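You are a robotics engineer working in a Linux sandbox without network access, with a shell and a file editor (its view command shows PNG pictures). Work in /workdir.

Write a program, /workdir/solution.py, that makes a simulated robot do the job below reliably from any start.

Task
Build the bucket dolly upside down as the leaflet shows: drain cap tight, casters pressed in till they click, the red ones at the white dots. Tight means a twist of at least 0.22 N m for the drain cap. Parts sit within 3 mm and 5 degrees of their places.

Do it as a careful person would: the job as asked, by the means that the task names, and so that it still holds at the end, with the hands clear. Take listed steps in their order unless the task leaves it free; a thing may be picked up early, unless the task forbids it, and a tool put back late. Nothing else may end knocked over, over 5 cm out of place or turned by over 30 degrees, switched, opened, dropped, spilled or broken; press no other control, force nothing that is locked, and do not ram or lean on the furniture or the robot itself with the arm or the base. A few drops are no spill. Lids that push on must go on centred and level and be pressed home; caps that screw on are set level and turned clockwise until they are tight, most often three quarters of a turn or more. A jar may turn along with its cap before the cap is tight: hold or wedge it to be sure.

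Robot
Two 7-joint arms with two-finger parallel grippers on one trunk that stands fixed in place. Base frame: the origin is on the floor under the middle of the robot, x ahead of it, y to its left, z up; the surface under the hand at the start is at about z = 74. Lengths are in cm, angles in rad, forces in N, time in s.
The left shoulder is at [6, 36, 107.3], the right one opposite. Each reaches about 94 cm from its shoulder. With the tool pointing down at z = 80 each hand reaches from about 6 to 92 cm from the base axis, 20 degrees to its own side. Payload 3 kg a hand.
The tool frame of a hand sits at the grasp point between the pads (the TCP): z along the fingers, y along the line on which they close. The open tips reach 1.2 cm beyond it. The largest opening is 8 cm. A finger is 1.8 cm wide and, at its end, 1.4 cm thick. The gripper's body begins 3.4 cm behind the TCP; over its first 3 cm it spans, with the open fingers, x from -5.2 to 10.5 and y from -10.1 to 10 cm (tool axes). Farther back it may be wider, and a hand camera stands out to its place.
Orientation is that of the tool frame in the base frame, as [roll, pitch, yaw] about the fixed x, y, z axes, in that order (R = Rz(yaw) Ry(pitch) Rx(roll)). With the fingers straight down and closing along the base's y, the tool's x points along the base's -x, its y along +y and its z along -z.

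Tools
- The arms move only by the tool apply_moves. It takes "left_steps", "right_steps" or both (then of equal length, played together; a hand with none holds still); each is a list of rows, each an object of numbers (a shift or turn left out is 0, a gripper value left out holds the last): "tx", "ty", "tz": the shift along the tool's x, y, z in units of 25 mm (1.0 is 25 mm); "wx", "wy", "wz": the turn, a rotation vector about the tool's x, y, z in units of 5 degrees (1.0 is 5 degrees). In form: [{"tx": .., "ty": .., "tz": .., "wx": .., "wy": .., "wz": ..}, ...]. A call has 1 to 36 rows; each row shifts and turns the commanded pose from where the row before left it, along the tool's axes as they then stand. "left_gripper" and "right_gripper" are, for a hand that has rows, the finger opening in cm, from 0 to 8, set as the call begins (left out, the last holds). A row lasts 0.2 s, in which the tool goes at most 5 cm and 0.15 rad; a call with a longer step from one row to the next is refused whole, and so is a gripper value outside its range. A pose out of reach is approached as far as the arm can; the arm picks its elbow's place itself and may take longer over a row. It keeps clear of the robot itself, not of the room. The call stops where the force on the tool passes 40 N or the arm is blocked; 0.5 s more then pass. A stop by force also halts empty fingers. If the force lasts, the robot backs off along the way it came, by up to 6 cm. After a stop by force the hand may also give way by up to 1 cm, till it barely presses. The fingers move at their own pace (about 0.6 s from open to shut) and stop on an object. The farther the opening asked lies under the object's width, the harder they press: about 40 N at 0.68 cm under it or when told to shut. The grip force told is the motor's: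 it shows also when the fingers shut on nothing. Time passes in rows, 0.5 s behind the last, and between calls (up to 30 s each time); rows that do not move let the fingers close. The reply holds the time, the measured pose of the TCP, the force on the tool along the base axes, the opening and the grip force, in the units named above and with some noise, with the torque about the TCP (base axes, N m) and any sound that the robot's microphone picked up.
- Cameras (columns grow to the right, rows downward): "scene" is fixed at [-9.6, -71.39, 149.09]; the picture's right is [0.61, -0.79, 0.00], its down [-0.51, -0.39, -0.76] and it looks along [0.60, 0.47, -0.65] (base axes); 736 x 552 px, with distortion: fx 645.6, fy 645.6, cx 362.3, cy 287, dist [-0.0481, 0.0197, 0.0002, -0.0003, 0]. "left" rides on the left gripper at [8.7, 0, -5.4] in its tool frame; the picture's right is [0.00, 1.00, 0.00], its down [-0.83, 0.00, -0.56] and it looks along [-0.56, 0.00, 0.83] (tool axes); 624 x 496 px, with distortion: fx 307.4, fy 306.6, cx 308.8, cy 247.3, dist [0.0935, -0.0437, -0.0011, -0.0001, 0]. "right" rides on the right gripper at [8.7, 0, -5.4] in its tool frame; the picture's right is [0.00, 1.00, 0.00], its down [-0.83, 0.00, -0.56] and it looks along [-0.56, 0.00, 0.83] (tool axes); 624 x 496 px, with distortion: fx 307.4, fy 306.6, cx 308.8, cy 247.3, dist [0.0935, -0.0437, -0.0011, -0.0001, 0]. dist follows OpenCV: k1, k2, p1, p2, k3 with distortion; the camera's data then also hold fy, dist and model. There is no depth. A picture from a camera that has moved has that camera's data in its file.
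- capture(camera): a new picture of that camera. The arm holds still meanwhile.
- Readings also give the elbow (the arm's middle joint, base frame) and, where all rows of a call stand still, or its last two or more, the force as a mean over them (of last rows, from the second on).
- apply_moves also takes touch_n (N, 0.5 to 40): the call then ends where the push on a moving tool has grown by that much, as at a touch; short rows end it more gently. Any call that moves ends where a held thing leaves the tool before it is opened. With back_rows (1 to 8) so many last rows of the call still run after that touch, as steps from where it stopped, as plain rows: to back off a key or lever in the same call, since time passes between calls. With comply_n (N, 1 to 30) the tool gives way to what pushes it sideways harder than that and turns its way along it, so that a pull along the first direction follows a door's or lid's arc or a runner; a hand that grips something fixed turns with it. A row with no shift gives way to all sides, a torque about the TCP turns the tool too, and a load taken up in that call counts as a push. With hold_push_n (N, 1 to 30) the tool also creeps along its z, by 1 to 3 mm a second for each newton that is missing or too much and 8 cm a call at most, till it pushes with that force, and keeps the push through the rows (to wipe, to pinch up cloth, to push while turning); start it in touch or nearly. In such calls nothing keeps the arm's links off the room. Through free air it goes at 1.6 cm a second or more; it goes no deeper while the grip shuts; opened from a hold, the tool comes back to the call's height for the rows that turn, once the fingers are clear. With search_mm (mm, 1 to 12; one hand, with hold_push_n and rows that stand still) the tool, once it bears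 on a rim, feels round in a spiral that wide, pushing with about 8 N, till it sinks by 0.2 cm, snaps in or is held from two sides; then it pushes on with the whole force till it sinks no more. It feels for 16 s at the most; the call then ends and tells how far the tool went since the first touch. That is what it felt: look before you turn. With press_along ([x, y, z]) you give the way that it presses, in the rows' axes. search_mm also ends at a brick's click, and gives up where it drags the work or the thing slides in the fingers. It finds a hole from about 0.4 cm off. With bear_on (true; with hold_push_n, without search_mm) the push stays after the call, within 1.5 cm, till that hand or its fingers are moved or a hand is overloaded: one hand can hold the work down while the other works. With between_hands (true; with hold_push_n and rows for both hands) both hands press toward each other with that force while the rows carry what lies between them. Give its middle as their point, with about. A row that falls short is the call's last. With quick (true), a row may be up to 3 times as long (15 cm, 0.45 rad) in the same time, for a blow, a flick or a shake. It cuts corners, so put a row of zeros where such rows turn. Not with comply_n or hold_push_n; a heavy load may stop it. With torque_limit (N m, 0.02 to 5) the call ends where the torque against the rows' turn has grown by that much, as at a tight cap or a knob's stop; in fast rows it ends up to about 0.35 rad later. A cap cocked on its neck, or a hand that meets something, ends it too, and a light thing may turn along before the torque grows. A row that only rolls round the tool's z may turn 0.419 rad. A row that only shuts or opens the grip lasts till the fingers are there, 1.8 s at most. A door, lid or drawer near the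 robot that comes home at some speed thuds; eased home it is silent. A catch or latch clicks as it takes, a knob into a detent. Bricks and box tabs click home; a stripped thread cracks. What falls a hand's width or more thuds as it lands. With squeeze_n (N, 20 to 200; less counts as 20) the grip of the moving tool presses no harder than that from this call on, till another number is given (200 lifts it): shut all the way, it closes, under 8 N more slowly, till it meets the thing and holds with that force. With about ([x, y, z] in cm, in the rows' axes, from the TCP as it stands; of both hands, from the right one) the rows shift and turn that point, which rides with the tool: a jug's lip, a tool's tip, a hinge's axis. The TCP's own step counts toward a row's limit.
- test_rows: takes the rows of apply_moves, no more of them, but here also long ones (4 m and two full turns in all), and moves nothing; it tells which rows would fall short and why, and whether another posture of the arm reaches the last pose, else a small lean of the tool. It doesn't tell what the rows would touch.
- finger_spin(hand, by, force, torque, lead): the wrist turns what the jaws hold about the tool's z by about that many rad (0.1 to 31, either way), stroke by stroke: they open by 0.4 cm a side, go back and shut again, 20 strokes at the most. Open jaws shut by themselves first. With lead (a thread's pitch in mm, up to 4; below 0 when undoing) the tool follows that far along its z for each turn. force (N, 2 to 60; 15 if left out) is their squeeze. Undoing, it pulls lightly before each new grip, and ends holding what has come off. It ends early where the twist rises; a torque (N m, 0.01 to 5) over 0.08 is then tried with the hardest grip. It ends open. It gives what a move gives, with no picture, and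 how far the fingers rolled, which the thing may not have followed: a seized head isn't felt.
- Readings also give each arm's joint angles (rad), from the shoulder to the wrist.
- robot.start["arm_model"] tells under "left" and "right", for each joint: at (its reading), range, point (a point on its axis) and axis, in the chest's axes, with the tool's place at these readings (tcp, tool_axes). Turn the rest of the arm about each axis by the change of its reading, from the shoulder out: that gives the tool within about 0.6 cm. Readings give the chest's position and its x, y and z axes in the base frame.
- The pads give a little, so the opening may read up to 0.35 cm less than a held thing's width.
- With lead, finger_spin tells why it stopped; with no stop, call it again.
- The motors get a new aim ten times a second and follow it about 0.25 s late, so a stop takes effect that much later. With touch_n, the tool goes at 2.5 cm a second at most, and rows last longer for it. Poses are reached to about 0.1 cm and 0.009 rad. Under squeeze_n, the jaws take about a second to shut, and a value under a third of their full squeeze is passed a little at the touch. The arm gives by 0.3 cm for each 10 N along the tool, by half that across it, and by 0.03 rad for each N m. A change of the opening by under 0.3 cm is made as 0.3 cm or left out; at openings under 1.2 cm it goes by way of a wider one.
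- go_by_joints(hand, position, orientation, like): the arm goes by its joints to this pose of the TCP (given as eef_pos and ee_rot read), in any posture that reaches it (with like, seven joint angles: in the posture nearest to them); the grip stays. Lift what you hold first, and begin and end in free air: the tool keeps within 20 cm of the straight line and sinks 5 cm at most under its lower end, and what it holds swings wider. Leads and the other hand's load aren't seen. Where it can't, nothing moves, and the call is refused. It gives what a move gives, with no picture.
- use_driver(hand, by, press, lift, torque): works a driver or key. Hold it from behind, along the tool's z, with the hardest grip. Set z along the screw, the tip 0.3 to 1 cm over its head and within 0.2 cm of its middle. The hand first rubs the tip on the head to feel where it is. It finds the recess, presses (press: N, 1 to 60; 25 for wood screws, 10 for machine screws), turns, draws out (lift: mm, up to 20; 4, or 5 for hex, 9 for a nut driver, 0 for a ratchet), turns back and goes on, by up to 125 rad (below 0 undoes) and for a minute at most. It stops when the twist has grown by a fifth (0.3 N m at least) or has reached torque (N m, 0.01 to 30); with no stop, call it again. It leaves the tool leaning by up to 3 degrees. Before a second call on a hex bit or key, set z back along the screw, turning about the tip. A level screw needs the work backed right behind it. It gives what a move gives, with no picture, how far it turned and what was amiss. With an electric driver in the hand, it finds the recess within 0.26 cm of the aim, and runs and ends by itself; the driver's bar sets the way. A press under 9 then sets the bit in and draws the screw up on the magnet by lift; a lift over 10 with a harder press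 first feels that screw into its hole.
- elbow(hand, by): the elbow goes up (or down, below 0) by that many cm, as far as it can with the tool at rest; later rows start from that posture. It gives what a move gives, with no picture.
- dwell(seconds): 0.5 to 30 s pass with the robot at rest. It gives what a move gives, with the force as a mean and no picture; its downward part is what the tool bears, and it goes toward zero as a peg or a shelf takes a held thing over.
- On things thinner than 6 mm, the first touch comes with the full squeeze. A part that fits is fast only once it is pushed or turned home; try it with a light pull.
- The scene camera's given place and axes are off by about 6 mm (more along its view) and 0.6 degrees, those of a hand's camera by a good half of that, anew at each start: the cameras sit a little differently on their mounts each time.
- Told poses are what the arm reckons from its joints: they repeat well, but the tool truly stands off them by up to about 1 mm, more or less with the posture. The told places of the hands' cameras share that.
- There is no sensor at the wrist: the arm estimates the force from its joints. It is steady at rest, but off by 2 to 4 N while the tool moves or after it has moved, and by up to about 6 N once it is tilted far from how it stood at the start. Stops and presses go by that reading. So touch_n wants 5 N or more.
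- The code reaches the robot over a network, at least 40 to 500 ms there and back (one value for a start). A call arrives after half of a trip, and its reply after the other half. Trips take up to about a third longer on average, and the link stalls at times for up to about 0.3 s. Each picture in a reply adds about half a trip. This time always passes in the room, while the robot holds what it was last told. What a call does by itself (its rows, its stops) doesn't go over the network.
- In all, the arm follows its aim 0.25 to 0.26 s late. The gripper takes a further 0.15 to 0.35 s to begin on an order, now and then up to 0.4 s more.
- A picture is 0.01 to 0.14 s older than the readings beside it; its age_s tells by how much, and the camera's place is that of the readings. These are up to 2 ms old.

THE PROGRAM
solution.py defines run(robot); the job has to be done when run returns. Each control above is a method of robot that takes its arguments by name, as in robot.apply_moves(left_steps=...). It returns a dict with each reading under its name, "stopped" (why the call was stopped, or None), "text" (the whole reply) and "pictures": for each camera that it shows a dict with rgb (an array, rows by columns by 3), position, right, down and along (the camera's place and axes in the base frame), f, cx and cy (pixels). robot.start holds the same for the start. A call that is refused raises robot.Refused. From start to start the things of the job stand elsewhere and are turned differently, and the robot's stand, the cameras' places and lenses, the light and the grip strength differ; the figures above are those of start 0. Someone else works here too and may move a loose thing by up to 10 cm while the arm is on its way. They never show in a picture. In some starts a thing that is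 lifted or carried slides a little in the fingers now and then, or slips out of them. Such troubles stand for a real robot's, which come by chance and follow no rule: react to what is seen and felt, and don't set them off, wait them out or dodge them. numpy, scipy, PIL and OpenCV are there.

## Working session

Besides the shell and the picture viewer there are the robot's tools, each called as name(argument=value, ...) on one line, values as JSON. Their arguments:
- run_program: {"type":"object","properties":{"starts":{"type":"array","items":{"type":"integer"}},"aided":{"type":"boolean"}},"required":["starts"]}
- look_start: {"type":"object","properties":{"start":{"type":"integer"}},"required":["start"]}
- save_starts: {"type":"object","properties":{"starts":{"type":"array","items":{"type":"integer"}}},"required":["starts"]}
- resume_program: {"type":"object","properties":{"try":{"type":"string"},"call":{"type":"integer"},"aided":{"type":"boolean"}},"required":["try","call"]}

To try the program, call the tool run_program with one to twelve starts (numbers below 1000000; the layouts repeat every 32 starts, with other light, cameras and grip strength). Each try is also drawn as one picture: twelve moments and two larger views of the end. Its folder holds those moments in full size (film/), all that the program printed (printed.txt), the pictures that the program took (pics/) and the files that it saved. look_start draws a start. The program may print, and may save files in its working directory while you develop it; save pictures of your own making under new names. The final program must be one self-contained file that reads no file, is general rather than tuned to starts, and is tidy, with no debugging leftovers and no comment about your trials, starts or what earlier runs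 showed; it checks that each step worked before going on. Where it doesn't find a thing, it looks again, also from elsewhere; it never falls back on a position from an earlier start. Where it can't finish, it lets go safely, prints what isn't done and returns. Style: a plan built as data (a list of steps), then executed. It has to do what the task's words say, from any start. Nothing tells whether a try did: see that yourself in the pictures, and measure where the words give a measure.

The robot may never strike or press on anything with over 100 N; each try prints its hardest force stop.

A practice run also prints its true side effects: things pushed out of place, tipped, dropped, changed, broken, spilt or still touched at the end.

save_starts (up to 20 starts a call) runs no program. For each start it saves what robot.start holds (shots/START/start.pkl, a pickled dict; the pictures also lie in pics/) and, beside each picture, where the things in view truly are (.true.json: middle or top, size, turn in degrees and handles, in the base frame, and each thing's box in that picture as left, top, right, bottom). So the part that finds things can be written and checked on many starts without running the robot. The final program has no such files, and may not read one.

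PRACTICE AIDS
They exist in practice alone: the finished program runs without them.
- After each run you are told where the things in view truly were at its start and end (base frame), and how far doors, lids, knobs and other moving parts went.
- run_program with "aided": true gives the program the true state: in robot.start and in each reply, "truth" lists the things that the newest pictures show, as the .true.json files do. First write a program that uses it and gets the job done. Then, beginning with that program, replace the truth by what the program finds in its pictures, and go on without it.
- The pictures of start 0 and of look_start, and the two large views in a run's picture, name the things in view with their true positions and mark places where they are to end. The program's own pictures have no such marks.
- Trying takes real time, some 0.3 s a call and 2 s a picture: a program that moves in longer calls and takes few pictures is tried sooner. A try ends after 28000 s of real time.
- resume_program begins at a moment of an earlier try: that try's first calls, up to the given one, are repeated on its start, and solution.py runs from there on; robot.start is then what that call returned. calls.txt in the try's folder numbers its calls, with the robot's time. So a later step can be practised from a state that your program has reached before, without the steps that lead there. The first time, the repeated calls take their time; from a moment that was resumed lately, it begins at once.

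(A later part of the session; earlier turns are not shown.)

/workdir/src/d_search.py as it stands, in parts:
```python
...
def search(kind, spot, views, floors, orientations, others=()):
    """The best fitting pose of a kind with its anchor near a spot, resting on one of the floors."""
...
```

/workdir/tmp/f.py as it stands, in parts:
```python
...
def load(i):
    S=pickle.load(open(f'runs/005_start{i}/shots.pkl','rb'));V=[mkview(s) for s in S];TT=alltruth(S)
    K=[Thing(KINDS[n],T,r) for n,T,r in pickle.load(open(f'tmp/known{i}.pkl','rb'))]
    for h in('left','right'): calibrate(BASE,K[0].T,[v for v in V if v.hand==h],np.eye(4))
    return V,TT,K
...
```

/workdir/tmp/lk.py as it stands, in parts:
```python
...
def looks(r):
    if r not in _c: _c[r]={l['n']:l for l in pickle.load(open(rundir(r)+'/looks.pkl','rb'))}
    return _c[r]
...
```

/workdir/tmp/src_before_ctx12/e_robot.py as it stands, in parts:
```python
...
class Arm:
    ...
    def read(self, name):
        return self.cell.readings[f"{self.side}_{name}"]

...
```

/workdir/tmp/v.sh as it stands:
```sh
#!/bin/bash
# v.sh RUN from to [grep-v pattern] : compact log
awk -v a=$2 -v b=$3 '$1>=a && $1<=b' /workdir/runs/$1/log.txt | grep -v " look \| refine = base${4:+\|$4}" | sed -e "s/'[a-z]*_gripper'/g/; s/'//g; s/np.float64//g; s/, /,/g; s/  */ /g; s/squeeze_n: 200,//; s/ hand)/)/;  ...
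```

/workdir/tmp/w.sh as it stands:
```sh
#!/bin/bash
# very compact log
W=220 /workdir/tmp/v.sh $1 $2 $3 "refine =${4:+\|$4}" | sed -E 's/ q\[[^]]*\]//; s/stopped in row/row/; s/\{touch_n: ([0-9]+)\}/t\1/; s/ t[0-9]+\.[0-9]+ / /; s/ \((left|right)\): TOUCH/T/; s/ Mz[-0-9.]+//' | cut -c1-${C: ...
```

```bash
cd /workdir && cat src/c_vision.py; cat src/b_models.py
```

```text
# ------------------------------------------------------------------ pictures

# For each material the ramps (0, 1, 1, 0) of its log brightness, red over green and green over blue,
# all against the table's.
ANY, GREY = (-9, -8, 8, 9), (-0.14, -0.07, 0.07, 0.14)
STUFFS = {
    "green": (ANY, (-9, -8, -0.4, -0.2), ANY),
    "wood": (ANY, (0.1, 0.18, 0.36, 0.46), (0.12, 0.24, 0.6, 0.8)),
    "red": (ANY, (0.4, 0.7, 8, 9), (-0.6, -0.4, 0.15, 0.3)),
    "orange": (ANY, (0.33, 0.48, 8, 9), (0.12, 0.3, 8, 9)),
    "yellow": (ANY, (-0.05, 0.05, 0.35, 0.5), (0.6, 0.85, 8, 9)),
    "black": ((-9, -8, -0.95, -0.5), (-0.3, -0.1, 0.15, 0.5), (-0.3, -0.15, 0.1, 0.25)),
    "white": ((-0.4, 0.05, 8, 9), GREY, GREY),
    "steel": ((-2, -1.2, -0.3, 0.1), GREY, GREY),
    "tyre": ((-1.2, -0.8, -0.1, 0.15), (-0.14, -0.07, 0.04, 0.12), (-0.2, -0.12, -0.04, -0.005)),
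    "paper": ((-0.4, -0.1, 8, 9), (-0.01, 0.015, 0.07, 0.12), (-0.01, 0.02, 0.1, 0.16)),
}


class View:
    """A hand camera's picture, undistorted, with its edge maps and the fingers masked."""

    def __init__(self, picture, hand, tool, opening, correction, table, neutral=None):
        self.hand, self.tool = hand, tool
        self.told = pose(picture["position"], Rotation.from_matrix(
            np.stack([picture["right"], picture["down"], picture["along"]], 1)).as_matrix())
        self.focal = np.array([picture["f"], picture.get("fy", picture["f"])], float)
        self.centre = np.array([picture["cx"], picture["cy"]], float)
        self.correct(correction)
        K = np.array([[self.focal[0], 0, self.centre[0]], [0, self.focal[1], self.centre[1]], [0, 0, 1]])
        height, width = picture["rgb"].shape[:2]
        maps = cv2.initUndistortRectifyMap(K, np.array(picture.get("dist", np.zeros(5)), float), None, K,
                                           (width, height), cv2.CV_32FC1)
        rgb = cv2.remap(np.asarray(picture["rgb"], np.float32), *maps, cv2.INTER_CUBIC, borderMode=cv2.BORDER_REPLICATE)
        self.clear = ((maps[0] > 3) & (maps[0] < width - 4) & (maps[1] > 3) & (maps[1] < height - 4)).astype(np.uint8)
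        self.clear[:3] = self.clear[-3:] = self.clear[:, :3] = self.clear[:, -3:] = 0
        self.clear &= 1 - self.cover(finger_model(opening), tool, 5)
        smooth = cv2.GaussianBlur(rgb.clip(0, 255), (0, 0), 0.7)
        self.du, self.dv = (packed(cv2.Scharr(smooth, -1, *d, scale=1 / 32)) for d in ((1, 0), (0, 1)))
        self.noise = max(0.7, float(np.median(np.linalg.norm(unpacked(self.du[::3, ::3]), axis=2))))
        r, g, b = np.moveaxis(np.log(smooth + 4), 2, 0)
        tones = np.stack([(r + g + b) / 3, r - g, g - b], -1)
        self.neutral = self.table_tone(tones, table, neutral)
        self.tones = (tones - self.neutral).astype(np.float16)
        self.grains, self.stuffs = {}, {}

    def table_tone(self, image, table, otherwise):
        """The bare table's tone, against which colours are told."""
        spots = np.stack(np.meshgrid(np.arange(42, 84.0), np.arange(-55, 45.0), [table]), -1).reshape(-1, 3)
        tones = sample(image, self.pixels(spots[self.shows(spots)]))
        tones = tones[(tones[:, 0] > 4.2) & (np.abs(tones[:, 1:]).max(1) < 0.16)]
        if otherwise is not None and len(tones) < 500:
            return otherwise
        return np.median(tones if len(tones) else image.reshape(-1, 3), 0)

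    def stuff(self, name):
        """How much each pixel looks like a material, from 0 to 1."""
        if name not in self.stuffs:
            tones = self.tones.astype(np.float32)
            tones = cv2.GaussianBlur(tones, (0, 0), 1.2) if name in ("tyre", "paper") else tones
            self.stuffs[name] = packed(self.clear * np.prod(
                [np.interp(tones[..., i], ramp, (0, 1, 1, 0)) for i, ramp in enumerate(STUFFS[name])], 0))
        return self.stuffs[name]

    def correct(self, correction):
        self.camera = self.told @ correction
        self.eye = self.camera[:3, 3]

    def local(self, points):
        return (np.asarray(points, float) - self.eye) @ self.camera[:3, :3]

    def pixels(self, points):
        p = self.local(points)
        return p[..., :2] / np.maximum(p[..., 2:], 0.5) * self.focal + self.centre

    def scale(self, point):
        """Pixels per cm at a point."""
        return self.focal[0] / max(self.local(point)[2], 0.5)

    def rays(self, pixels):
        flat = (np.asarray(pixels, float) - self.centre) / self.focal
        return unit(np.concatenate([flat, np.ones(flat.shape[:-1] + (1,))], -1) @ self.camera[:3, :3].T)

    def at_height(self, pixels, height):
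        way = self.rays(pixels)
        return self.eye + way * (height - self.eye[2]) / np.minimum(way[..., 2:], -0.05)

    def cover(self, model, T, grow=0):
        """A mask of the pixels that the hulls of a model's solids take."""
        mask = np.zeros_like(self.clear)
        for solid in model.solids:
            corners = self.pixels(apply(T @ solid.frame, solid.hull())).clip(-5000, 5000)
            cv2.fillConvexPoly(mask, cv2.convexHull(np.round(corners).astype(np.int32)), 1)
        return cv2.dilate(mask, np.ones((2 * grow + 1,) * 2, np.uint8))

    def shows(self, points, mask=None):
        return sample(self.clear if mask is None else mask, self.pixels(points), cv2.INTER_NEAREST) > 0

    def grain(self, blur):
        """The edges' directions as doubled angles, about 1 long on a sharp edge and 0 where there is none."""
        if blur not in self.grains:
            if blur:
                self.grains[blur] = packed(cv2.GaussianBlur(unpacked(self.grain(0)), (0, 0), blur) * np.hypot(1, blur / 1.2))
            else:
                du, dv = (d - 0.8 * cv2.GaussianBlur(d, (0, 0), 3) for d in map(unpacked, (self.du, self.dv)))
                uu, vv, uv = (np.einsum("ijk,ijk->ij", a, b) for a, b in ((du, du), (dv, dv), (du, dv)))
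                level = uu + vv + 0.5 * cv2.GaussianBlur(uu + vv, (0, 0), 2.5) + (2.5 * self.noise) ** 2
                self.grains[0] = packed(np.stack([uu - vv, 2 * uv], -1) * (1.3 * self.clear / level)[..., None])
        return self.grains[blur]


def packed(image):
    """An image in fixed point numbers, which take half the memory."""
    return np.round(image * 200).astype(np.int16)


def unpacked(values):
    return values * np.float32(1 / 200) if values.dtype == np.int16 else values


def sample(image, pixels, how=cv2.INTER_LINEAR):
    """An image's values at pixels of any shape, 0 outside it."""
    flat = np.asarray(pixels, np.float32).reshape(-1, 2)
    padded = np.zeros((-(-(len(flat) + 1) // 256) * 256, 2), np.float32)
    padded[:len(flat)] = flat.clip(-9999, 9999)
    values = cv2.remap(image, padded.reshape(-1, 256, 2), None, how).reshape((len(padded),) + image.shape[2:])
    return unpacked(values[:len(flat)]).reshape(np.shape(pixels)[:-1] + image.shape[2:])


# ------------------------------------------------------------------ fitting models to edges

def seen_edges(model, T, view, others=()):
    """The model's edge points that the view can show: places, pixels, normals in the picture, weights."""
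    points, tangents, weights = model.outline(apply(inverse(T), view.eye))
    points, tangents = apply(T, points), tangents @ T[:3, :3].T
    keep = view.shows(points) | (model is PADS)
    for other, where in others:
        back = inverse(where)
        keep[keep] = ~other.hides(apply(back, points[keep]), apply(back, view.eye))
    points, tangents = points[keep], tangents[keep]
    pixels = view.pixels(points)
    along = view.pixels(points + 0.01 * tangents) - pixels
    stretch = np.linalg.norm(along, axis=1) / 0.01 / view.focal[0] * view.local(points)[:, 2]
    along = unit(along)
    return points, pixels, np.stack([-along[:, 1], along[:, 0]], 1), weights[keep] * np.minimum(stretch, 1)


def edge_offsets(model, T, view, reach, others=()):
    """For each edge point: its place, the pixels to the nearest strong edge, their change per cm, a weight."""
    points, pixels, normals, weights = seen_edges(model, T, view, others)
    steps = np.arange(-reach - 1, reach + 1.01, 0.5)
    line = pixels[:, None] + steps[None, :, None] * normals[:, None]
    du, dv = sample(view.du, line), sample(view.dv, line)
    nu, nv = normals[:, 0, None, None], normals[:, 1, None, None]
    across, lengthwise = np.linalg.norm(du * nu + dv * nv, axis=2), np.linalg.norm(dv * nu - du * nv, axis=2)
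    before, here, after = across[:, :-2], across[:, 1:-1], across[:, 2:]
    peaks = (here >= before) & (here > after) & (lengthwise[:, 1:-1] < 0.6 * here) & (here > 1.5 * view.noise)
    merit = peaks * np.sqrt(here) * np.exp(-0.5 * (steps[1:-1] / (0.6 * reach)) ** 2)
    pick = np.arange(len(points)), merit.argmax(1)
    offsets = steps[1:-1][pick[1]] + 0.25 * (after - before)[pick] / np.maximum((2 * here - before - after)[pick], 1e-6)
    weights = weights * peaks[pick] * here[pick] / (here[pick] + 5 * view.noise)
    p = view.local(points)
    slope = normals * view.focal / p[:, 2:]
    slope = np.c_[slope, -np.sum(slope * p[:, :2], 1) / p[:, 2]] @ view.camera[:3, :3].T
    return points, np.where(weights > 0, offsets, 0), slope, weights


def robust(offsets, reach):
    return 1 / (1 + (offsets / max(0.6, 0.35 * reach)) ** 2) ** 2


def solve_edges(rows, offsets, weights, reach, stiffness, drift):
    """Robust least squares for a step; stiffness pulls the total (drift + step) back to zero."""
    step = np.zeros(rows.shape[1])
    for _ in range(4):
        w = 0.25 * weights * robust(offsets - rows @ step, reach)
        step = np.linalg.solve((rows.T * w) @ rows + np.diag(stiffness + 1e-3), (rows.T * w) @ offsets - stiffness * drift)
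    return step


def stepped(T, step, pivot):
    R = turn(step[3:])
    return pose(pivot + R @ (T[:3, 3] - pivot) + step[:3], R @ T[:3, :3])


FREE = (3, 3, 3, 0.5, 0.5, 0.5)
LEVEL = (3, 3, 0.5, 1e-4, 1e-4, 0.5)
SEATED = (3, 3, 0.01, 1e-4, 1e-4, 0.5)


def fit(model, T, views, spread=FREE, reaches=(5, 3, 2, 1.5), others=(), axes=np.eye(3)):
    """Moves a pose till the model's edges lie on the pictures' edges.

    The spread is how far it may be off: three shifts along the axes and three turns about them.
    """
    stiffness, drift = 1 / np.array(spread, float) ** 2, np.zeros(6)
    for reach in reaches:
        points, offsets, slopes, weights = (np.concatenate(column) for column in zip(
            *(edge_offsets(model, T, view, reach, others) for view in views)))
        pivot = apply(T, model.middle)
        rows = np.c_[slopes @ axes, np.cross(points - pivot, slopes) @ axes]
        step = solve_edges(rows, offsets, weights, reach, stiffness, drift)
        T, drift = stepped(T, np.r_[axes @ step[:3], axes @ step[3:]], pivot), drift + step
    return T


def support(model, T, views, others=(), blur=0):
    """How well the pictures' edges bear out a pose, from 0 to about 1; edges of one direction alone count little."""
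    hit, whole = np.zeros((2, 2, 2))
    for view in views:
        _, pixels, normals, weights = seen_edges(model, T, view, others)
        merits = np.sum(sample(view.grain(blur), pixels) * doubled(normals), 1)
        normals = unit(np.c_[normals, np.zeros(len(normals))] @ view.camera[:2, :3].T)
        hit += (normals.T * weights * merits) @ normals
        whole += (normals.T * weights) @ normals
    weak, strong = np.sort(np.linalg.eigvals(np.linalg.solve(whole + 5 * np.eye(2), hit)).real)
    return 0.7 * weak + 0.3 * strong


def doubled(normals):
    return np.stack([normals[..., 0] ** 2 - normals[..., 1] ** 2, 2 * normals[..., 0] * normals[..., 1]], -1)


def calibrate(model, poses, views, correction):
    """Fits a level thing's pose together with the error of the camera's mount; gives both.

    It begins from the poses at which each view by itself shows the thing.
    """
    stiffness = 1 / np.array(SEATED + (0.3, 0.3, 0.3, 0.006, 0.006, 0.006)) ** 2
    T, drift = poses[0], np.r_[np.zeros(6), correction[:3, 3], turn_vector(correction[:3, :3])]
    for reach in (20, 5, 4, 3, 2, 1.5, 1.5):
        pivot, found = apply(T, model.middle), []
        for view, own_pose in zip(views, poses):
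            view.correct(correction)
            seen, offsets, slopes, weights = edge_offsets(model, own_pose, view, min(reach, 5))
            points = apply(T @ inverse(own_pose), seen)
            own = -slopes @ view.camera[:3, :3]
            found.append((np.c_[slopes, np.cross(points - pivot, slopes), own, np.cross(view.local(points), own)],
                          offsets + np.sum(slopes * (seen - points), 1), weights))
        step = solve_edges(*(np.concatenate(column) for column in zip(*found)), reach, stiffness, drift)
        T, drift = stepped(T, step[:6], pivot), drift + step
        poses, correction = [T] * len(views), correction @ pose(step[6:9], turn(step[9:]))
    for view in views:
        view.correct(correction)
    return T, correction


def finger_offset(views):
    """Where the calibrated views, taken with open fingers, show these to be in the tool's frame."""
    shift = np.zeros(3)
    for reach in (8, 8, 5, 3, 2, 1.5):
        found = [edge_offsets(PADS, view.tool @ pose(shift), view, reach) for view in views]
        slopes = np.concatenate([edges[2] @ view.tool[:3, :3] for edges, view in zip(found, views)])
        offsets, weights = (np.concatenate([edges[i] for edges in found]) for i in (1, 3))
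        shift = shift + solve_edges(slopes, offsets, weights, reach, np.full(3, 25.0), shift)
    return pose(shift)


# ------------------------------------------------------------------ the gripper (in the tool's frame)

CAMERA = np.array([8.7, 0, -5.4])
CAMERA_LEAN = 0.596  # between the tool's z and the camera's view
PAD = 0.3  # the pads' middle lies this far beyond the TCP
DOWN = np.diag([-1.0, 1.0, -1.0])


def finger_model(opening, margin=0.0):
    g, m = opening / 2, margin
    solids = []
    for side in (1, -1):
        frame = pose(R=np.stack([side * Y, Z, side * X], 1))
        tip = [(g - m, -0.6 - m), (g + 1.45 + m, -0.6 - m), (g + 1.4 + m, 1.15 + m), (g - m, 1.15 + m)]
        link = [(g + 1.7 - m, -2.3), (g + 2.65 + m, -2.3), (g + 1.5 + m, -0.6), (g + 0.8 - m, -0.6)]
        solids += [Prism(tip, -0.9 - m, 0.9 + m, frame), Prism(link, -1.0 - m, 1.0 + m, frame),
                   block((g + 1.0 - m, g + 2.65 + m), (-3.6, -2.3), (-1.05 - m, 1.05 + m), frame=frame)]
    return Model(solids, 0.25)


class Pads:
    """Those edges of the wide open fingers' pads that stand out in every picture."""

    LINES = np.array([[(0.87, 4.93, -0.45), (0.87, 4.93, 0.85)], [(0.87, 4.15, 0.96), (0.87, 4.8, 0.96)],
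                      [(-0.87, 4.15, -0.55), (-0.87, 4.7, -0.55)], [(-0.7, 4.79, -0.55), (0.7, 4.79, -0.55)]])

    def outline(self, eye):
        starts, ends = np.moveaxis(np.concatenate([self.LINES, self.LINES * (1, -1, 1)]), 1, 0)
        points = np.linspace(starts, ends, 6).reshape(-1, 3)
        return points, np.tile(unit(ends - starts), (6, 1)), np.ones(len(points))


PADS = Pads()
HAND = Model([
    block((-2.4, 2.4), (-10.2, 10.2), (-11, -3.4)),
    block((-3.2, 3.2), (-4, 4), (-11, -6)),
    block((-5.3, -2.4), (-1.7, 1.7), (-8.2, -4.3)),
    block((2.4, 7.5), (-0.6, 0.6), (-10, -6.5)),
    block((7.3, 11.5), (-1.5, 1.5), (-8.4, -4.4)),
    Tube(8.9, -16, -11.2),
    Tube(6.0, -27, -16),
], 0.7)

# ------------------------------------------------------------------ the things (z up, origin under their middle)

PLATE, SOCKET_TOP, SPIGOT_TOP = 3.45, 6.2, 5.55
SOCKETS = 14.2 * around(5)
BRAKED = (2, 3)  # the sockets with the white dots
DOTS = np.array([turn(Z * k * 2 * np.pi / 5) @ [9.78, side * 1.8, PLATE] for k in BRAKED for side in (-1, 1)])
CASTER_HOLES = [(x, y, 0.4) for x, y in ((-10, 5.5), (0, 5.5), (10, 5.5), (-5, -3.5), (5, -3.5))]
SLEEVE_HOLES = [(x, 0, 0.3) for x in np.arange(-12.5, 13, 5)]
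STEM, WHEEL = 2.4, np.array([1.49, 0, 6.39])


def base_model():
    solids = [Tube(14.05, 0, PLATE, stuff="green", rims=(0, 1, 0)),
              Tube(1.52, PLATE, SPIGOT_TOP, 0.99, rims=(0, 1, 0.5))]
    for k, socket in enumerate(SOCKETS):
        solids += [Tube(1.695, PLATE, SOCKET_TOP, 0.835, pose(socket), rims=(0, 1, 1)),
                   Tube(2.93, PLATE - 1, PLATE - 0.01, 0, pose(socket), rims=(0, 1, 0)),
                   block((4.45, 11), (-0.19, 0.19), (PLATE, PLATE + 0.76), frame=pose(R=turn(Z * k * 2 * np.pi / 5)),
                         rims=(0, 0.3, 0))]
    return Model(solids + [Tube(1.0, 0, 0.02, 0, pose(dot), rims=(0, 2, 0)) for dot in DOTS])


def flanged_model(flange, body, bore, under, height, stuff):
    return Model([Tube(flange, under, height, bore, stuff=stuff, rims=(0.6, 1, 1)),
                  Tube(body, 0, under, bore, rims=(0.3, 0, 1))], 0.15)


def caster_model(tyre, braked, head_on=False):
    """Seen head on, the edges of the tread do not show, and the inner ones of the fork do."""
    tread, wall, inner, disc = ((0, 0, 3), 1, 1, (1, 0, 0)) if head_on else ((1, 1, 1), 0.5, 0.3, (1, 1, 1))
    side = pose(R=np.stack([X, Z, -Y], 1))
    axle = pose(WHEEL) @ side
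    cheek = [(-1.21, 3.11), (2.17, 3.11), (2.28, 6.7), (1.49, 7.21), (0.63, 6.7), (-1.21, 3.38)]
    solids = [Tube(0.37, 0, 0.15, rims=(1, 0, 0)), Tube(0.5, 0.15, STEM, rims=(0, 0, 1)), Tube(1.46, STEM, 3.11, rims=disc),
              block((-1.21, 2.17), (-1.38, 1.38), (3.11, 3.38), rims=(0.7, 1 if head_on else 0.2, 0)),
              Tube(2.5, -0.59, 0.59, 0, axle, tyre, tread), Tube(2.19, -0.98, 0.98, 0, axle, tyre, (wall, wall, 0)),
              Tube(1.37, -1.01, 1.01, 0, axle, "black", (2, 2, 0)), Tube(0.39, -1.5, 1.5, 0, axle, rims=(0.4, 0.4, 0.4)),
              Prism(cheek, 1.16, 1.38, side, rims=(inner, 1, 0)), Prism(cheek, -1.38, -1.16, side, rims=(1, inner, 0))]
    if braked:
        solids.append(block((2.17, 4.54), (-0.93, 0.93), (3.18, 3.6), stuff="black"))
    return Model(solids, 0.2)


def rack_model(length, width, height, holes, radius):
    return Model([block((-length / 2, length / 2), (-width / 2, width / 2), (0, height), stuff="wood", rims=(0.5, 1, 0.5))]
                 + [Tube(radius, height, height + 0.02, 0, pose((x, y, 0)), rims=(0, 3, 0)) for x, y, _ in holes], 0.4)


def leaflet_model():
    board = pose(0.3 * Z, turn(-1.03 * Y))
    panels = [((0.8, 9.5), (-20.4, 0)), ((9.5, 18.4), (0, 10.2)), ((18.4, 27.3), (-10.2, 0)), ((9.5, 27.3), (-20.4, 20.4))]
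    return Model([block((0, 30.5), (-21.3, 21.3), (-0.5, 0), frame=board, stuff="paper", rims=(0.3, 1, 0))]
                 + [block(up, across, (0, 0.02), frame=board, rims=(0, 0.4, 0)) for up, across in panels], 0.8)


BASE = base_model()
STRAINER = flanged_model(1.305, 0.96, 0.86, 1.52, 2.31, "steel")
SLEEVE = flanged_model(1.245, 0.81, 0.52, 2.28, 2.98, "white")
GASKET = Model([Tube(2.18, 0, 0.79, 1.69, stuff="orange", rims=(0.7, 1, 1))], 0.2)
BUMPER = Model([Tube(2.7, 0, 1.52, 1.79, stuff="black")], 0.25)
CAP = Model([Tube(2.09, 0, 2.68, stuff="yellow", rims=(1, 0.7, 1)),
             block((-1.76, 1.76), (-0.29, 0.29), (2.68, 3.68), stuff="yellow", rims=(0, 0.7, 0.5))], 0.2)
RED_CASTER = caster_model("red", True)
GREY_CASTER = caster_model("tyre", False)
CASTER_RACK = rack_model(26, 17, 2.8, CASTER_HOLES, 0.52)
SLEEVE_RACK = rack_model(31, 4.8, 2.0, SLEEVE_HOLES, 0.84)
LEAFLET = leaflet_model()
```

```bash
cd /workdir && C=200 tmp/w.sh 039_start58 115 197; cat tmp/trace.py
```

```text
 115 refit = [68.01,4.06,74.0] up[-0.0,0.0,1.0] yaw-0.0 s0.72
 115 seated = True
 115 carry_out: ===== drain cap screwed tight real 344s cpu 81s
 115 sighted: drain cap at [ 92.4 -34.1 75.8] right cost 10.2 w4.18/5.48 lean 22,22 -> table [ 75. -32.9 74. ]
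 116 . r13 {g: 5.48} p[92.0,-34.24,86.66] F[-1.8,1.6,1.3] w5.49 
 117 locate = True drain cap r0.73 [92.33,-34.03,74.0] up[-0.0,0.0,1.0] yaw17.5 
 117 sighted = True
 117 take: 
 118 . r6 {g: 5.48} p[92.06,-34.04,78.61] F[0.7,0.0,0.9] w5.49 
 119 . r7 t8 p[92.01,-34.06,76.69] F[2.4,0.4,3.1] w5.49 
 120 . r1 {g: 0.0} p[92.0,-34.15,76.74] F[1.0,0.3,5.2] w4.03 
 120 set_down: 
 120 enter: 
 121 . r8 t20 p[91.96,-34.15,79.66] F[-1.3,-2.0,0.0] w4.03 
 121 aim = [74.83,-33.24,76.76] up[0.19,0.33,-0.92] yaw-120.0 HELD 
 122 . r16 p[74.88,-33.3,80.17] F[-1.4,-0.2,1.1] w4.03 
 123 . r1 p[74.88,-33.29,80.18] F[-1.2,-0.2,1.2] w4.03 
 124 . r28 t7 p[75.03,-33.11,76.73] F[-0.4,-0.7,1.8] w4.03 row 27T 
 125 . r1 {g: 5.48} p[75.03,-33.11,76.73] F[-0.7,-0.6,2.2] w5.43 
 126 . r5 p[74.99,-33.14,80.23] F[-0.4,0.6,0.5] w5.43 
 127 . r3 p[74.88,-33.28,86.72] F[2.2,0.7,0.6] w5.43 
 128 locate = True drain cap r0.38 [75.21,-32.73,74.0] up[0.0,0.0,1.0] yaw-0.3 
 128 carry_out: ===== drain cap screwed tight real 367s cpu 82s
 128 sighted: drain cap at [ 75.2 -32.7 75.8] right cost 0.5 w4.18/5.48 lean 0,0 -> base [68. 4.1 78.2]
 129 . r12 {g: 5.48} p[75.18,-32.75,82.54] F[-2.0,0.0,1.7] w5.43 
 130 locate = True drain cap r0.52 [75.23,-32.78,74.0] up[0.0,-0.0,1.0] yaw31.2 
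 130 sighted = False
 130 carry_out: ===== drain cap screwed tight real 369s cpu 82s
 130 sighted: drain cap at [ 75.2 -32.8 75.8] right cost 0.5 w4.18/5.48 lean 0,0 -> base [68. 4.1 78.2]
 131 . r2 {g: 5.48} p[75.19,-32.91,82.46] F[0.5,-0.8,2.2] w5.43 
 132 locate = True drain cap r0.64 [75.21,-32.77,74.0] up[0.0,-0.0,1.0] yaw63.5 
 132 sighted = False
 132 carry_out: ===== drain cap screwed tight real 371s cpu 83s
 132 sighted: drain cap at [ 75.2 -32.8 75.8] right cost 0.5 w4.18/5.48 lean 0,0 -> base [68. 4.1 78.2]
 133 . r2 {g: 5.48} p[75.26,-32.83,82.54] F[-0.6,-0.4,0.4] w5.43 
 134 locate = True drain cap r0.70 [75.24,-32.77,74.0] up[-0.0,0.0,1.0] yaw75.4 
 134 sighted = False
 134 carry_out: ===== drain cap screwed tight real 373s cpu 83s
 134 sighted: drain cap at [ 75.2 -32.8 75.8] right cost 0.5 w4.18/5.48 lean 0,0 -> base [68. 4.1 78.2]
 135 . r2 {g: 5.48} p[75.24,-32.84,82.55] F[0.5,0.4,0.4] w5.43 
 136 locate = True drain cap r0.71 [75.24,-32.8,74.0] up[-0.0,-0.0,1.0] yaw75.6 
 136 sighted = True
 136 take: 
 137 . r4 {g: 5.48} p[75.19,-32.84,79.28] F[-1.8,0.5,1.4] w5.43 
 138 . r10 t8 p[75.21,-32.84,76.47] F[0.4,-1.2,2.5] w5.43 
 139 . r1 {g: 0.0} p[75.21,-32.84,76.49] F[0.2,-1.3,2.6] w4.06 
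 139 enter: 
 140 . r8 t20 p[75.16,-32.86,79.36] F[-0.8,0.2,-0.8] w4.06 
 141 . r25 p[68.07,8.06,86.64] F[-1.0,0.3,2.6] w4.06 
 142 regard_load: PRIOR 
 142 regard_load = in tool: d[0. 0. 0.] [0. 0. 0.]
 142 refit = [67.98,4.07,74.0] up[-0.0,0.0,1.0] yaw-0.0 s0.72
 142 aim = [67.97,4.06,80.79] up[0.0,-0.0,-1.0] yaw-150.0 HELD 
 143 . r4 p[67.96,3.98,84.16] F[0.4,0.2,0.8] w4.06 
 144 . r24 t7 p[68.05,3.99,81.44] F[1.2,1.7,3.5] w4.06 row 21T 
 145 . r1 {g: 5.48} p[68.05,3.98,81.43] F[-0.2,1.0,3.5] w5.46 
 146 . r12 p[67.99,3.98,81.4] F[-1.5,2.3,0.2] w5.46 
 147 . r1 p[68.04,4.06,81.41] F[-3.3,1.6,1.1] w5.46 
 148 . r1 {g: 0.0} p[68.05,4.05,81.42] F[-2.9,1.8,1.0] w4.12 
 149 . r36 {hold_push_n: 20,torque_limit: 0.35} p[68.16,4.15,81.18] F[-4.7,-3.1,18.1] w4.12 
 149 run_down = False
 150 . r17 {hold_push_n: 20,torque_limit: 0.35} p[68.17,4.22,81.1] F[-2.2,-1.9,16.1] w4.12 
 150 run_down = False
 151 . r3 p[68.17,4.21,81.1] F[1.1,1.4,7.3] w4.12 
 152 . r1 p[68.11,4.17,81.1] F[1.2,2.3,2.6] w4.12 
 153 . r1 {g: 5.48} p[68.03,4.03,80.88] F[-0.3,0.2,1.5] w5.52 
 154 . r12 p[68.05,4.04,80.89] F[1.5,1.0,0.4] w5.52 
 155 . r1 p[68.14,4.21,81.04] F[0.7,-2.4,-0.8] w5.52 
 156 . r1 {g: 0.0} p[68.12,4.2,81.01] F[1.3,-2.3,-0.5] w4.12 
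 157 . r36 {hold_push_n: 20,torque_limit: 0.35} p[68.3,4.27,80.79] F[-1.4,-1.6,19.9] w4.12 
 157 run_down = False
 158 . r3 p[68.26,4.26,80.8] F[2.6,2.0,7.6] w4.12 
 159 . r2 p[68.23,4.27,80.81] F[1.9,1.9,3.7] w4.12 
 160 . r1 {g: 5.48} p[68.09,4.22,80.62] F[0.0,-0.2,3.1] w5.52 
 161 . r12 p[68.1,4.2,80.64] F[-0.4,-0.6,-0.9] w5.52 
 162 . r1 p[68.16,4.3,80.75] F[-0.8,-0.9,-0.7] w5.52 
 163 . r1 p[68.18,4.41,80.86] F[-0.6,-2.9,0.4] w5.52 
 164 . r1 {g: 0.0} p[68.19,4.37,80.85] F[-0.3,-2.4,-0.1] w4.12 
 165 . r36 {hold_push_n: 20,torque_limit: 0.35} p[68.41,4.52,80.61] F[-4.3,-1.7,18.1] w4.12 
 165 run_down = False
 166 . r3 p[68.41,4.52,80.62] F[0.2,1.1,7.2] w4.12 
 167 . r1 p[68.35,4.49,80.61] F[1.3,1.8,2.0] w4.12 
 168 . r1 {g: 5.48} p[68.17,4.44,80.42] F[-1.5,0.8,-0.6] w5.52 
 169 . r12 p[68.23,4.35,80.48] F[-0.1,1.6,0.1] w5.52 
 170 . r1 p[68.23,4.59,80.51] F[0.0,1.0,-0.4] w5.52 
 171 . r1 {g: 0.0} p[68.26,4.55,80.53] F[0.1,0.3,0.3] w4.2 
 172 . r36 {hold_push_n: 20,torque_limit: 0.35} p[68.39,4.62,80.33] F[-4.7,-2.5,19.8] w4.2 
 172 run_down = False
 173 . r17 {hold_push_n: 20,torque_limit: 0.35} p[68.41,4.66,80.18] F[-4.2,-0.8,20.1] w4.2 
 173 run_down = False
 174 . r3 p[68.41,4.66,80.18] F[2.1,3.6,6.2] w4.2 
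 175 . r1 p[68.28,4.6,80.21] F[2.3,2.4,3.5] w4.2 
 176 . r1 {g: 5.48} p[68.29,4.58,80.07] F[-0.2,1.0,0.9] w5.49 
 177 . r12 p[68.27,4.55,80.12] F[-0.8,1.4,1.2] w5.49 
 178 . r1 p[68.3,4.64,80.11] F[0.8,1.4,0.9] w5.49 
 179 . r1 {g: 0.0} p[68.31,4.62,80.12] F[1.5,1.8,0.6] w4.14 
 180 . r36 {hold_push_n: 20,torque_limit: 0.35} p[68.47,4.77,79.92] F[-4.8,-2.2,21.2] w4.14 
 180 run_down = False
 181 . r3 p[68.42,4.75,79.92] F[2.4,2.2,6.6] w4.14 
 182 . r1 p[68.35,4.74,79.91] F[2.3,1.7,5.2] w4.14 
 183 . r1 p[68.32,4.53,79.95] F[-0.2,0.4,1.6] w4.14 
 184 . r1 {g: 5.48} p[68.29,4.65,80.04] F[0.2,0.5,0.7] w5.46 
 185 . r12 p[68.34,4.63,80.06] F[-1.4,1.9,1.4] w5.46 
 186 . r1 {g: 0.0} p[68.34,4.63,80.06] F[-1.6,1.9,1.4] w4.2 
 187 . r36 {hold_push_n: 20,torque_limit: 0.35} p[68.43,4.76,79.98] F[-1.3,-0.4,2.4] w4.2 row 17 (right): the torque grew by the amount asked 
 187 run_down = True
 188 . r4 p[68.55,4.78,79.98] F[-3.2,-4.3,17.9] w4.2 
 189 . r1 p[68.59,4.81,79.97] F[-3.8,-3.9,21.8] w4.2 
 190 . r2 p[68.65,4.84,79.96] F[-2.2,-4.3,21.5] w4.2 
 191 . r2 p[68.67,4.86,79.95] F[-3.8,-4.4,20.1] w4.2 
 191 tighten = True
 192 . r3 p[68.6,4.81,79.94] F[2.0,2.1,5.9] w4.2 
 193 . r1 p[68.54,4.76,79.92] F[0.3,1.3,2.6] w4.2 
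 194 . r1 {g: 5.48} p[68.51,4.72,79.92] F[-1.5,-0.2,1.2] w5.49 
 195 . r5 p[68.42,4.71,83.26] F[1.1,-0.5,-0.6] w5.49 
 196 . r4 p[68.43,4.74,86.31] F[-1.8,0.0,1.7] w5.49 
 197 refit = [68.53,4.74,74.01] up[-0.0,0.0,1.0] yaw1.5 s0.74
 197 seated = True
 197 carry_out: ===== bumper over socket 1 real 571s cpu 85s
 197 sighted: bumper at [ 55.2 -32.7 74.8] left cost 3.7 w1.21/2.51 lean 17,17 -> base [82.7 5.1 77.5]


# ---- development trace
import pickle, time, traceback, json
np.set_printoptions(precision=2, suppress=True, linewidth=220)
_log = open('log.txt', 'w'); _S = dict(n=0, cell=None, depth=0, looks=[], truth=[], t0=time.time())
def L(*a): print(f"{_S['n']:4d}", ' ' * _S['depth'], *a, file=_log, flush=True)
def fmt(T): return f"{T[:3,3].round(2).tolist()} up{T[:3,2].round(2).tolist()} yaw{np.degrees(np.arctan2(T[1,0],T[0,0])):.1f}"
NAMES={'bumper':'rubber bumper','sleeve':'caster sleeve','strainer':'drain strainer','gasket':'drain gasket','drain cap':'drain cap','grey caster':'plain caster','red caster':'braked caster','base':'base'}
def terr(kind, T):
    c = apply(T, kind.model.middle)
    tr = [t for t in _S['truth'] if NAMES.get(kind.name, '?') in t['name']]
    if not tr: return ''
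    t = min(tr, key=lambda t: np.linalg.norm(c - t['centre']))
    if kind in CASTERS: P = apply(T, kind.model.points); c = (P.min(0) + P.max(0)) / 2; c = apply(T, kind.model.middle)
    return f"TRUTH d{(c - t['centre']).round(2).tolist()} tilt{t['tilt']} yaw{t['yaw']}" if np.linalg.norm(c - t['centre']) < 12 else ''
_call = Cell.call
def call(self, name, **k):
    _S['cell'] = self; _S['n'] += 1
    if _S['n'] > _S.get('n0', 0) + 1000: raise SystemError('too many calls')
    r = _call(self, name, **k)
    if name == 'capture':
        _S['truth'] = r.get('truth') or []
        return r
    h = 'left' if 'left_steps' in k or k.get('hand') == 'left' else 'right'
    txt = ';'.join(l for l in r['text'].split('\n') if not l.startswith(('left_', 'right_', 'chest', 'time', 'stops so', 'left joints', 'right joints')))
    opts = {a: (round(b, 2) if isinstance(b, float) else b) for a, b in k.items() if not a.endswith('steps') and a != 'press_along'}
    L(f". {h[0]}{len(k.get(h+'_steps', []))}", opts or '', f"p{r[h+'_eef_pos']} F{r[h+'_ft_force']} Mz{r[h+'_moment'][2]} w{r[h+'_gripper_width']} t{r['time']}", f"q{np.round(r[h+'_joint angles'],1).tolist()}".replace(' ','') if len(k.get(h+'_steps', [])) > 2 and 'touch_n' not in k else '', txt.replace('the force on the tool changed by as much as was asked','TOUCH').split('; the commanded')[0][:200], ' '.join(l for l in r['text'].split('\n') if 'heard' in l))
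    return r
Cell.call = call
_look = Arm.look
def look(self):
    v = _look(self)
    _S['looks'].append(dict(n=_S['n'], hand=self.side, tool=self.tool, opening=self.opening, correction=self.correction, neutral=self.neutral, truth=_S['truth'],
        load=(self.load.kind.name, self.inside) if self.load else None, things=[(t.kind.name, t.T, t.home) for t in self.cell.things]))
    pickle.dump(_S['looks'], open('looks.pkl', 'wb'))
    v.n = _S['n']; L('look', self.side, self.tool[:3, 3].round(1))
    return v
Arm.look = look
def wrap(owner, name, before=None, after=None):
    f = getattr(owner, name) if owner else globals()[name]
    def g(*a, **k):
        if before: L(f"{name}:", before(*a, **k))
        _S['depth'] += 1
        try: r = f(*a, **k)
        except Mishap as m:
            if not getattr(m, 'told', 0): L('MISHAP', m); m.told = 1
            raise
        except ValueError as m:
            if not getattr(m, 'told', 0): L('MISHAP VALUEERROR', traceback.format_exc()); m.told = 1
            raise
        finally: _S['depth'] -= 1
        if after: L(f"{name} =", after(r, *a, **k))
        return r
    setattr(owner, name, g) if owner else globals().__setitem__(name, g)
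    return f, g
th = lambda t: f"{t.kind.name} r{t.rating:.2f} {fmt(t.T)} {terr(t.kind, t.T)}" if t else None
lean = lambda T: int(np.degrees(np.arccos(-T[2, 2].clip(-1, 1))))
mv = lambda m: f"{m.thing.kind.name} at {m.thing.middle.round(1)} {m.arm.side} cost {m.cost:.1f} w{m.width:.2f}/{m.wide:.2f} lean {lean(m.thing.T @ m.grasp)},{lean(m.berth.T @ m.goal)} -> {m.berth.host.kind.name if m.berth.host else 'table'} {m.berth.T[:3,3].round(1)}"
wrap(None, 'refine', after=lambda r, kind, T, *a, **k: f'base {r.rating:.2f} {r.T[:2,3]}' if kind is K_BASE else th(r) + f" moved {(r.T - T)[:3,3].round(2)} {np.degrees(turn_vector(r.T[:3,:3] @ T[:3,:3].T)).round(1)}")
wrap(None, 'find_all', after=lambda r, kind, *a, **k: f"{kind.name} " + ' '.join(f"{t.middle.round(0)}r{t.rating:.2f}" for t in r))
wrap(None, 'calibrate', after=lambda r, m, T, views, *a: f"{fmt(r[0])} C{r[1][:3,3].round(2)} {np.degrees(turn_vector(r[1][:3,:3])).round(2)} {np.array([support(m, r[0], [v]) for v in views])}")
wrap(Cell, 'find_floor', after=lambda r, *a: th(r)); wrap(Cell, 'find_leaflet', after=lambda r, *a: th(r))
def _b(c, floor, views): _S['T'] = floor.T; return floor.kind.name
wrap(Cell, 'refit', after=lambda r, c, floor, views: f"{fmt(floor.T)} s{support(floor.kind.model, floor.T, views, [t.solid for t in c.things if t.berth] + [(a.load.kind.model, a.held) for a in c.arms if a.load]):.2f}")
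wrap(Cell, 'locate', after=lambda r, c, t, v: f"{r} {th(t)}")
wrap(Cell, 'examine', before=lambda c, t: th(t), after=lambda r, *a: th(r))
wrap(Cell, 'seek', before=lambda c: [(k.name, c.missing(k)) for k in STOCK if c.missing(k)])
wrap(None, 'sighted', before=lambda c, m: mv(m), after=lambda r, *a: r)
for _n in ('take', 'enter', 'set_down', 'draw_out', 'swivel'): wrap(None, _n, before=lambda *a: '')
wrap(None, 'tamp', before=lambda *a: '', after=lambda r, *a: r); wrap(None, 'put_away', before=lambda *a: '')
def _b(c, arm, views, *a): _S['in'] = arm.inside; return 'PRIOR ' + terr(arm.load.kind, arm.held)[6:]
wrap(None, 'regard_load', before=_b, after=lambda r, c, arm, v, *a: f"in tool: d{(apply(arm.inside, arm.load.kind.model.middle) - apply(_S['in'], arm.load.kind.model.middle)).round(2)} {np.degrees(turn_vector(arm.inside[:3,:3] @ _S['in'][:3,:3].T)).round(1)}")
wrap(None, 'finger_offset', after=lambda r, *a: r[:3, 3].round(3)); wrap(Cell, 'unwind', before=lambda c, a: a.side)
wrap(None, 'aim', after=lambda r, c, m, *a: fmt(r) + ' HELD ' + terr(m.arm.load.kind, m.arm.held)[6:] * bool(m.berth.host))
wrap(None, 'in_hole', after=lambda r, *a: r); wrap(None, 'clings', after=lambda r, *a: r); wrap(None, 'seated', after=lambda r, *a: r)
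_fit = fit
def fit(model, T, views, *a, **k):
    import sys
    r = _fit(model, T, views, *a, **k); who = sys._getframe(1).f_code.co_name
    if who in ('seated', 'regard_load'):
        kind = [q for q in STOCK if q.model is model][0]; o = a[2] if len(a) > 2 else ()
        L('snug', f"r{rated(kind, r, views, o).rating:.2f} moved {(r - T)[:3,3].round(2)} yaw {np.degrees(turn_vector(r[:3,:3] @ T[:3,:3].T))[2]:.1f}", terr(kind, r), 'PRIOR', terr(kind, T)[6:28])
    return r
wrap(None, 'run_down', after=lambda r, *a: r); wrap(None, 'tighten', after=lambda r, *a: r)
def _step(c, s):
    pickle.dump(dict(n=_S['n'], task=s.task, things=[(t.kind.name, t.T, t.rating, t.berth.local if t.berth else None, t.home) for t in c.things], arms=[(a.correction, a.neutral, a.offset) for a in c.arms], span=c.span), open(f"state{_S['n']:04d}.pkl", 'wb'))
    return f"===== {s.task}  real {time.time() - _S['t0']:.0f}s cpu {time.process_time():.0f}s"
wrap(None, 'carry_out', before=_step)
wrap(None, 'lay_out', before=lambda c: '=====')
_run = run
def run(robot):
    try:
        if RESUME:
            st = pickle.loads(RESUME); _S['n'] = _S['n0'] = st['n']
            kinds = {k.name: k for k in FLOORS + (K_LEAFLET,) + tuple(STOCK)}
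            def bearings(cell):
                cell.things = [Thing(kinds[n], T, r, b, home) for n, T, r, b, home in st['things']]
                cell.base = cell.things[0]
                for t in cell.things: t.berth = None if t.berth is None else Berth(t.berth, cell.base)
                for a, s in zip(cell.arms, st['arms']): a.correction, a.neutral, a.offset = (*s, pose())[:3]
                cell.note_span()
            globals()['get_bearings'] = lambda c: bearings(c) or True; globals()['lay_out'] = lambda c: True
            _persist = persist; skip = [s.task for s in PLAN[:[s.task for s in PLAN].index(st['task'])]]
            globals()['persist'] = lambda c, n, f, *a: True if a and a[0].task in skip else _persist(c, n, f, *a)
        if STOP:
            _co = carry_out
            def co(c, s):
                if s.task.startswith(STOP): raise SystemError('stop')
                return _co(c, s)
            globals()['carry_out'] = co
        _run(robot)
    except Exception:
        L(traceback.format_exc()); print(traceback.format_exc()[-200:])
    try:
        c = _S['cell']; tr = c.call('capture', camera='left').get('truth') or []
        L('FINAL', ' '.join(f"{t['name'].split()[-1][:3]}{t['centre'][2]}" + (f"/{t['yaw']:.0f}" if t['name'].endswith('caster') else '') for t in tr if any(v in t['name'] for v in NAMES.values())), f"baseyaw {np.degrees(np.arctan2(c.base.T[1,0], c.base.T[0,0])):.1f}")
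    except Exception as e: L('FINAL?', e)
    L(f"end real {time.time() - _S['t0']:.0f}s cpu {time.process_time():.0f}s rss {__import__('resource').getrusage(0).ru_maxrss // 1000}")
```

```bash
cd /workdir && cat > tmp/gt.py <<'E'
import pickle,sys
L=pickle.load(open(f'runs/{sys.argv[1]}/looks.pkl','rb'))
last=None
for l in L:
    g=[(t['centre'],t['tilt'],t['yaw']) for t in l['truth'] if sys.argv[2] in t['name']]
    s=str(g)
    if s!=last: print(l['n'],l['hand'],l['tool'][:3,3].round(0),s)
    last=s
E
python3 tmp/gt.py 039_start58 gasket | head -40; ls runs/039_start58 runs/039_start58/pics | head -60
```

```text
3 left [ 49.  45. 104.] [([68.9, -43.3, 74.4], 0, 134.0)]
103 right [69.  2. 89.] [([68.0, 3.9, 88.0], 1, -180.0)]
112 right [69.  3. 82.] [([68.0, 4.1, 77.8], 0, -152.0)]
197 right [68.  5. 86.] [([68.8, 4.3, 74.4], 0, -164.0)]
runs/039_start58:
calls.txt
film
film.png
log.txt
looks.pkl
pics
printed.txt
solution.py
state0075.pkl
state0094.pkl
state0115.pkl
state0128.pkl
state0130.pkl
state0132.pkl
state0134.pkl
state0197.pkl
state0224.pkl
state0232.pkl
state0261.pkl
state0279.pkl
state0297.pkl
state0324.pkl
state0350.pkl
state0366.pkl
state0381.pkl
state0402.pkl
state0424.pkl
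state0447.pkl
state0462.pkl
state0477.pkl
state0493.pkl
state0510.pkl
state0533.pkl
state0553.pkl
state0569.pkl
state0586.pkl
state0603.pkl
state0620.pkl

runs/039_start58/pics:
000_left.json
000_left.png
000_right.json
000_right.png
000_scene.json
000_scene.png
004_left.json
004_left.png
006_left.json
006_left.png
009_left.json
009_left.png
011_left.json
011_left.png
015_right.json
015_right.png
018_right.json
018_right.png
020_right.json
```

```bash
cd /workdir && cat > tmp/rows.py <<'E'
import re,glob,sys
for f in sorted(glob.glob('runs/0[23]*/log.txt')):
    t=open(f).read().split('\n')
    tot=0; out=[]
    for l in t:
        m=re.search(r"\. [lr](\d+) \{'hold_push_n': 20, 'torque_limit'.*p\[([^\]]*)\]",l)
        if m:
            n=int(m.group(1)); s=re.search(r'stopped in row (\d+)',l)
            k=int(s.group(1)) if s else n
            tot+=k; out.append(f"{k}{'!' if s else ''}"); z=m.group(2).split(',')[2]
    fin=[l for l in t if 'FINAL' in l]
    g=re.search(r'gas[\d.]+',fin[0]).group(0) if fin and 'gas' in fin[0] else ''
    if tot: print(f.split('/')[1],tot,' '.join(out),z,g)
E
python3 tmp/rows.py; cat runs/039_start58/printed.txt; python3 -c "
import json
j=json.load(open('start0/pics/000_scene.json'));print(j.keys())
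import glob
print(glob.glob('shots/0/pics/*'))
j=json.load(open(glob.glob('shots/0/pics/*scene.true.json')[0]));print(j if isinstance(j,dict) else j[:3])" | cut -c1-900
```

```text
024_start10 184 36 36 17 36 36 23!  80.19 
024_start11 172 36 36 17 36 36 11!  80.25 
024_start12 180 36 36 36 17 36 19!  80.4 
024_start13 182 36 36 17 36 36 21!  80.42 
024_start14 187 36 36 17 20! 21 36 17! 2! 2!  80.41 
024_start15 183 36 17 36 36 36 12! 10!  80.37 
029_start16 183 36 36 17 12! 29 36 17!  80.55 
029_start17 184 36 36 36 36 36 4!  80.4 
029_start18 182 36 36 17 36 5! 36 16!  80.31 
029_start19 182 36 36 17 36 22! 25 10!  80.09 
029_start20 182 36 17 36 36 36 21!  80.37 
030_start16 184 36 36 17 36 36 21! 2!  80.26 
030_start17 184 36 36 17 36 36 23!  80.48 
030_start21 183 29! 22 36 36! 36 17 5! 2!  80.25 
030_start22 182 36 36 36 17 36 21!  80.31 
030_start23 188 36 17 36 36 36 17 6! 2! 2!  80.13 
030_start24 182 36 36 17 36 36 21!  80.53 
031_start24 182 36 17 36 36 36 17 4!  80.63 gas77.8
031_start25 183 36 17 36 36 36 17 5!  80.39 gas77.8
031_start26 183 36 17 36 36 36 17 5!  80.17 gas77.8
031_start27 185 36 36 27! 24 36 26!  80.44 gas77.8
031_start28 185 36 36 17 36 36 20! 2! 2!  80.3 gas77.8
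031_start29 183 36 36 17 36 36 22!  80.35 gas77.8
032_start10 184 36 36 36 36 17 21! 2!  80.31 gas77.8
032_start11 186 36 36 17 36 36 25!  80.2 gas77.8
032_start12 183 7! 36 36 36 33! 19 16!  80.2 gas77.8
032_start13 181 36 36 36 17 36 20!  80.45 gas77.8
032_start30 183 36 17 36 36 36 22!  80.88 gas77.8
032_start31 183 36 36 36 17 36 22!  80.26 gas77.8
033_start10 182 36 36 17 36 36 21!  80.29 gas77.8
033_start11 182 36 36 3! 36 36 35!  80.3 gas77.8
033_start14 183 36 36 36 36 17 16! 6!  80.38 gas77.8
033_start32 183 36 17 36 31! 36 17 10!  80.31 gas77.8
033_start33 185 36 36 36 17 36 22! 2!  80.32 gas77.8
033_start45 183 36 31! 20 36 36 22! 2!  80.37 gas77.8
034_start34 182 17 13! 29 36 36 36 15!  80.4 gas77.8
034_start35 186 36 36 36 36 17 25!  80.64 gas77.8
034_start36 181 36 36 17 36 5! 36 15!  80.01 gas77.8
034_start37 184 36 17 36 36 36 17 6!  80.08 gas77.8
034_start38 184 36 36 17 36 36 23!  80.38 gas77.8
034_start39 183 36 36 36 36 36 3!  79.99 gas77.8
035_start34 184 36 36 36 17 36 23!  80.22 gas77.8
035_start40 186 36 36 36 36 36 3! 3!  80.09 gas77.8
035_start41 183 36 36 17 36 36 22!  80.48 gas77.8
035_start42 182 36 36 36 36 17 21!  80.19 gas77.8
035_start43 183 23! 29 36 36 36 23!  80.4 gas77.8
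035_start44 182 36 36 36 7! 36 31!  80.43 gas77.8
036_start42 183 36 36 17 36 36 22!  80.42 gas77.8
036_start46 183 36 17 36 36 36 17 5!  80.43 gas77.8
036_start47 184 36 36 36 17 36 23!  80.36 gas77.8
036_start48 183 36 36 17 36 36 22!  80.29 gas77.8
036_start49 186 36 16! 36 36 36 12! 14!  80.39 gas77.8
036_start50 183 36 36 17 36 36 22!  80.26 gas77.8
037_start51 184 36 36 36 36 17 23!  80.41 gas77.8
037_start52 182 36 27! 25 36 36 22!  80.14 gas77.8
037_start53 183 36 36 17 36 36 22!  80.51 gas77.8
037_start55 183 26! 26 36 36 36 17 6!  80.46 gas77.8
037_start56 183 36 36 36 36 17 22!  80.39 gas77.8
038_start54 183 32 36 36 36 36 7!  80.52 gas77.8
039_start54 185 36 34! 18 36 36 23! 2!  80.39 gas77.8
039_start57 183 36 36 17 36 36 22!  80.23 gas77.8
039_start58 231 36 17 36 36 36 17 36 17!  79.98 gas74.4
039_start59 183 36 36 17 36 36 22!  80.36 gas77.8
039_start60 184 36 36 36 17 36 23!  80.1 gas77.8
039_start61 183 36 36 17 36 36 22!  80.37 gas77.8
Mishap: a bumper slipped out of the fingers.
The dolly is built.
dict_keys(['position', 'right', 'down', 'along', 'f', 'cx', 'cy', 'fy', 'dist', 'model', 'age_s'])
['shots/0/pics/000_scene.png', 'shots/0/pics/000_left.json', 'shots/0/pics/000_left.png', 'shots/0/pics/000_scene.json', 'shots/0/pics/000_scene.true.json', 'shots/0/pics/000_right.true.json', 'shots/0/pics/000_right.png', 'shots/0/pics/000_left.true.json', 'shots/0/pics/000_right.json']
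{'time_s': 0.0, 'things': [{'name': 'rubber bumper', 'centre': [64.4, -59.9, 74.8], 'size': [5.4, 5.4, 1.6], 'yaw': 141.0, 'tilt': 0, 'foot_top_z': [74.0, 75.6], 'box': [584, 354, 623, 388]}, {'name': 'caster sleeve', 'centre': [63.2, -42.7, 75.5], 'size': [2.5, 2.4, 3.0], 'yaw': 51.0, 'tilt': 0, 'foot_top_z': [74.0, 77.0], 'box': [494, 313, 510, 334]}, {'name': 'rubber bumper', 'centre': [52.6, -49.1, 74.8], 'size': [5.4, 5.4, 1.6], 'yaw': 168.0, 'tilt': 0, 'foot_top_z': [74.0, 75.6], 'box': [485, 368, 523, 403]}, {'name': 'caster sleeve', 'centre': [73.4, -45.6, 75.5], 'size': [2.5, 2.4, 3.0], 'yaw': 144.0, 'tilt': 0, 'foot_top_z': [74.0, 77.0], 'box': [539, 287, 554, 308]}, {'name': 'rubber bumper', 'centre': [51.7, -40.8, 74.8], 'size': [5.4, 5.4, 1.6], 'yaw': -10.0, 'tilt': 0, 'foot_top_z': [74.0, 75.6], 'box': [435, 348, 471, 380]}, {'name': 'caster sleeve', 'centre': [43.5, -42.9,
```

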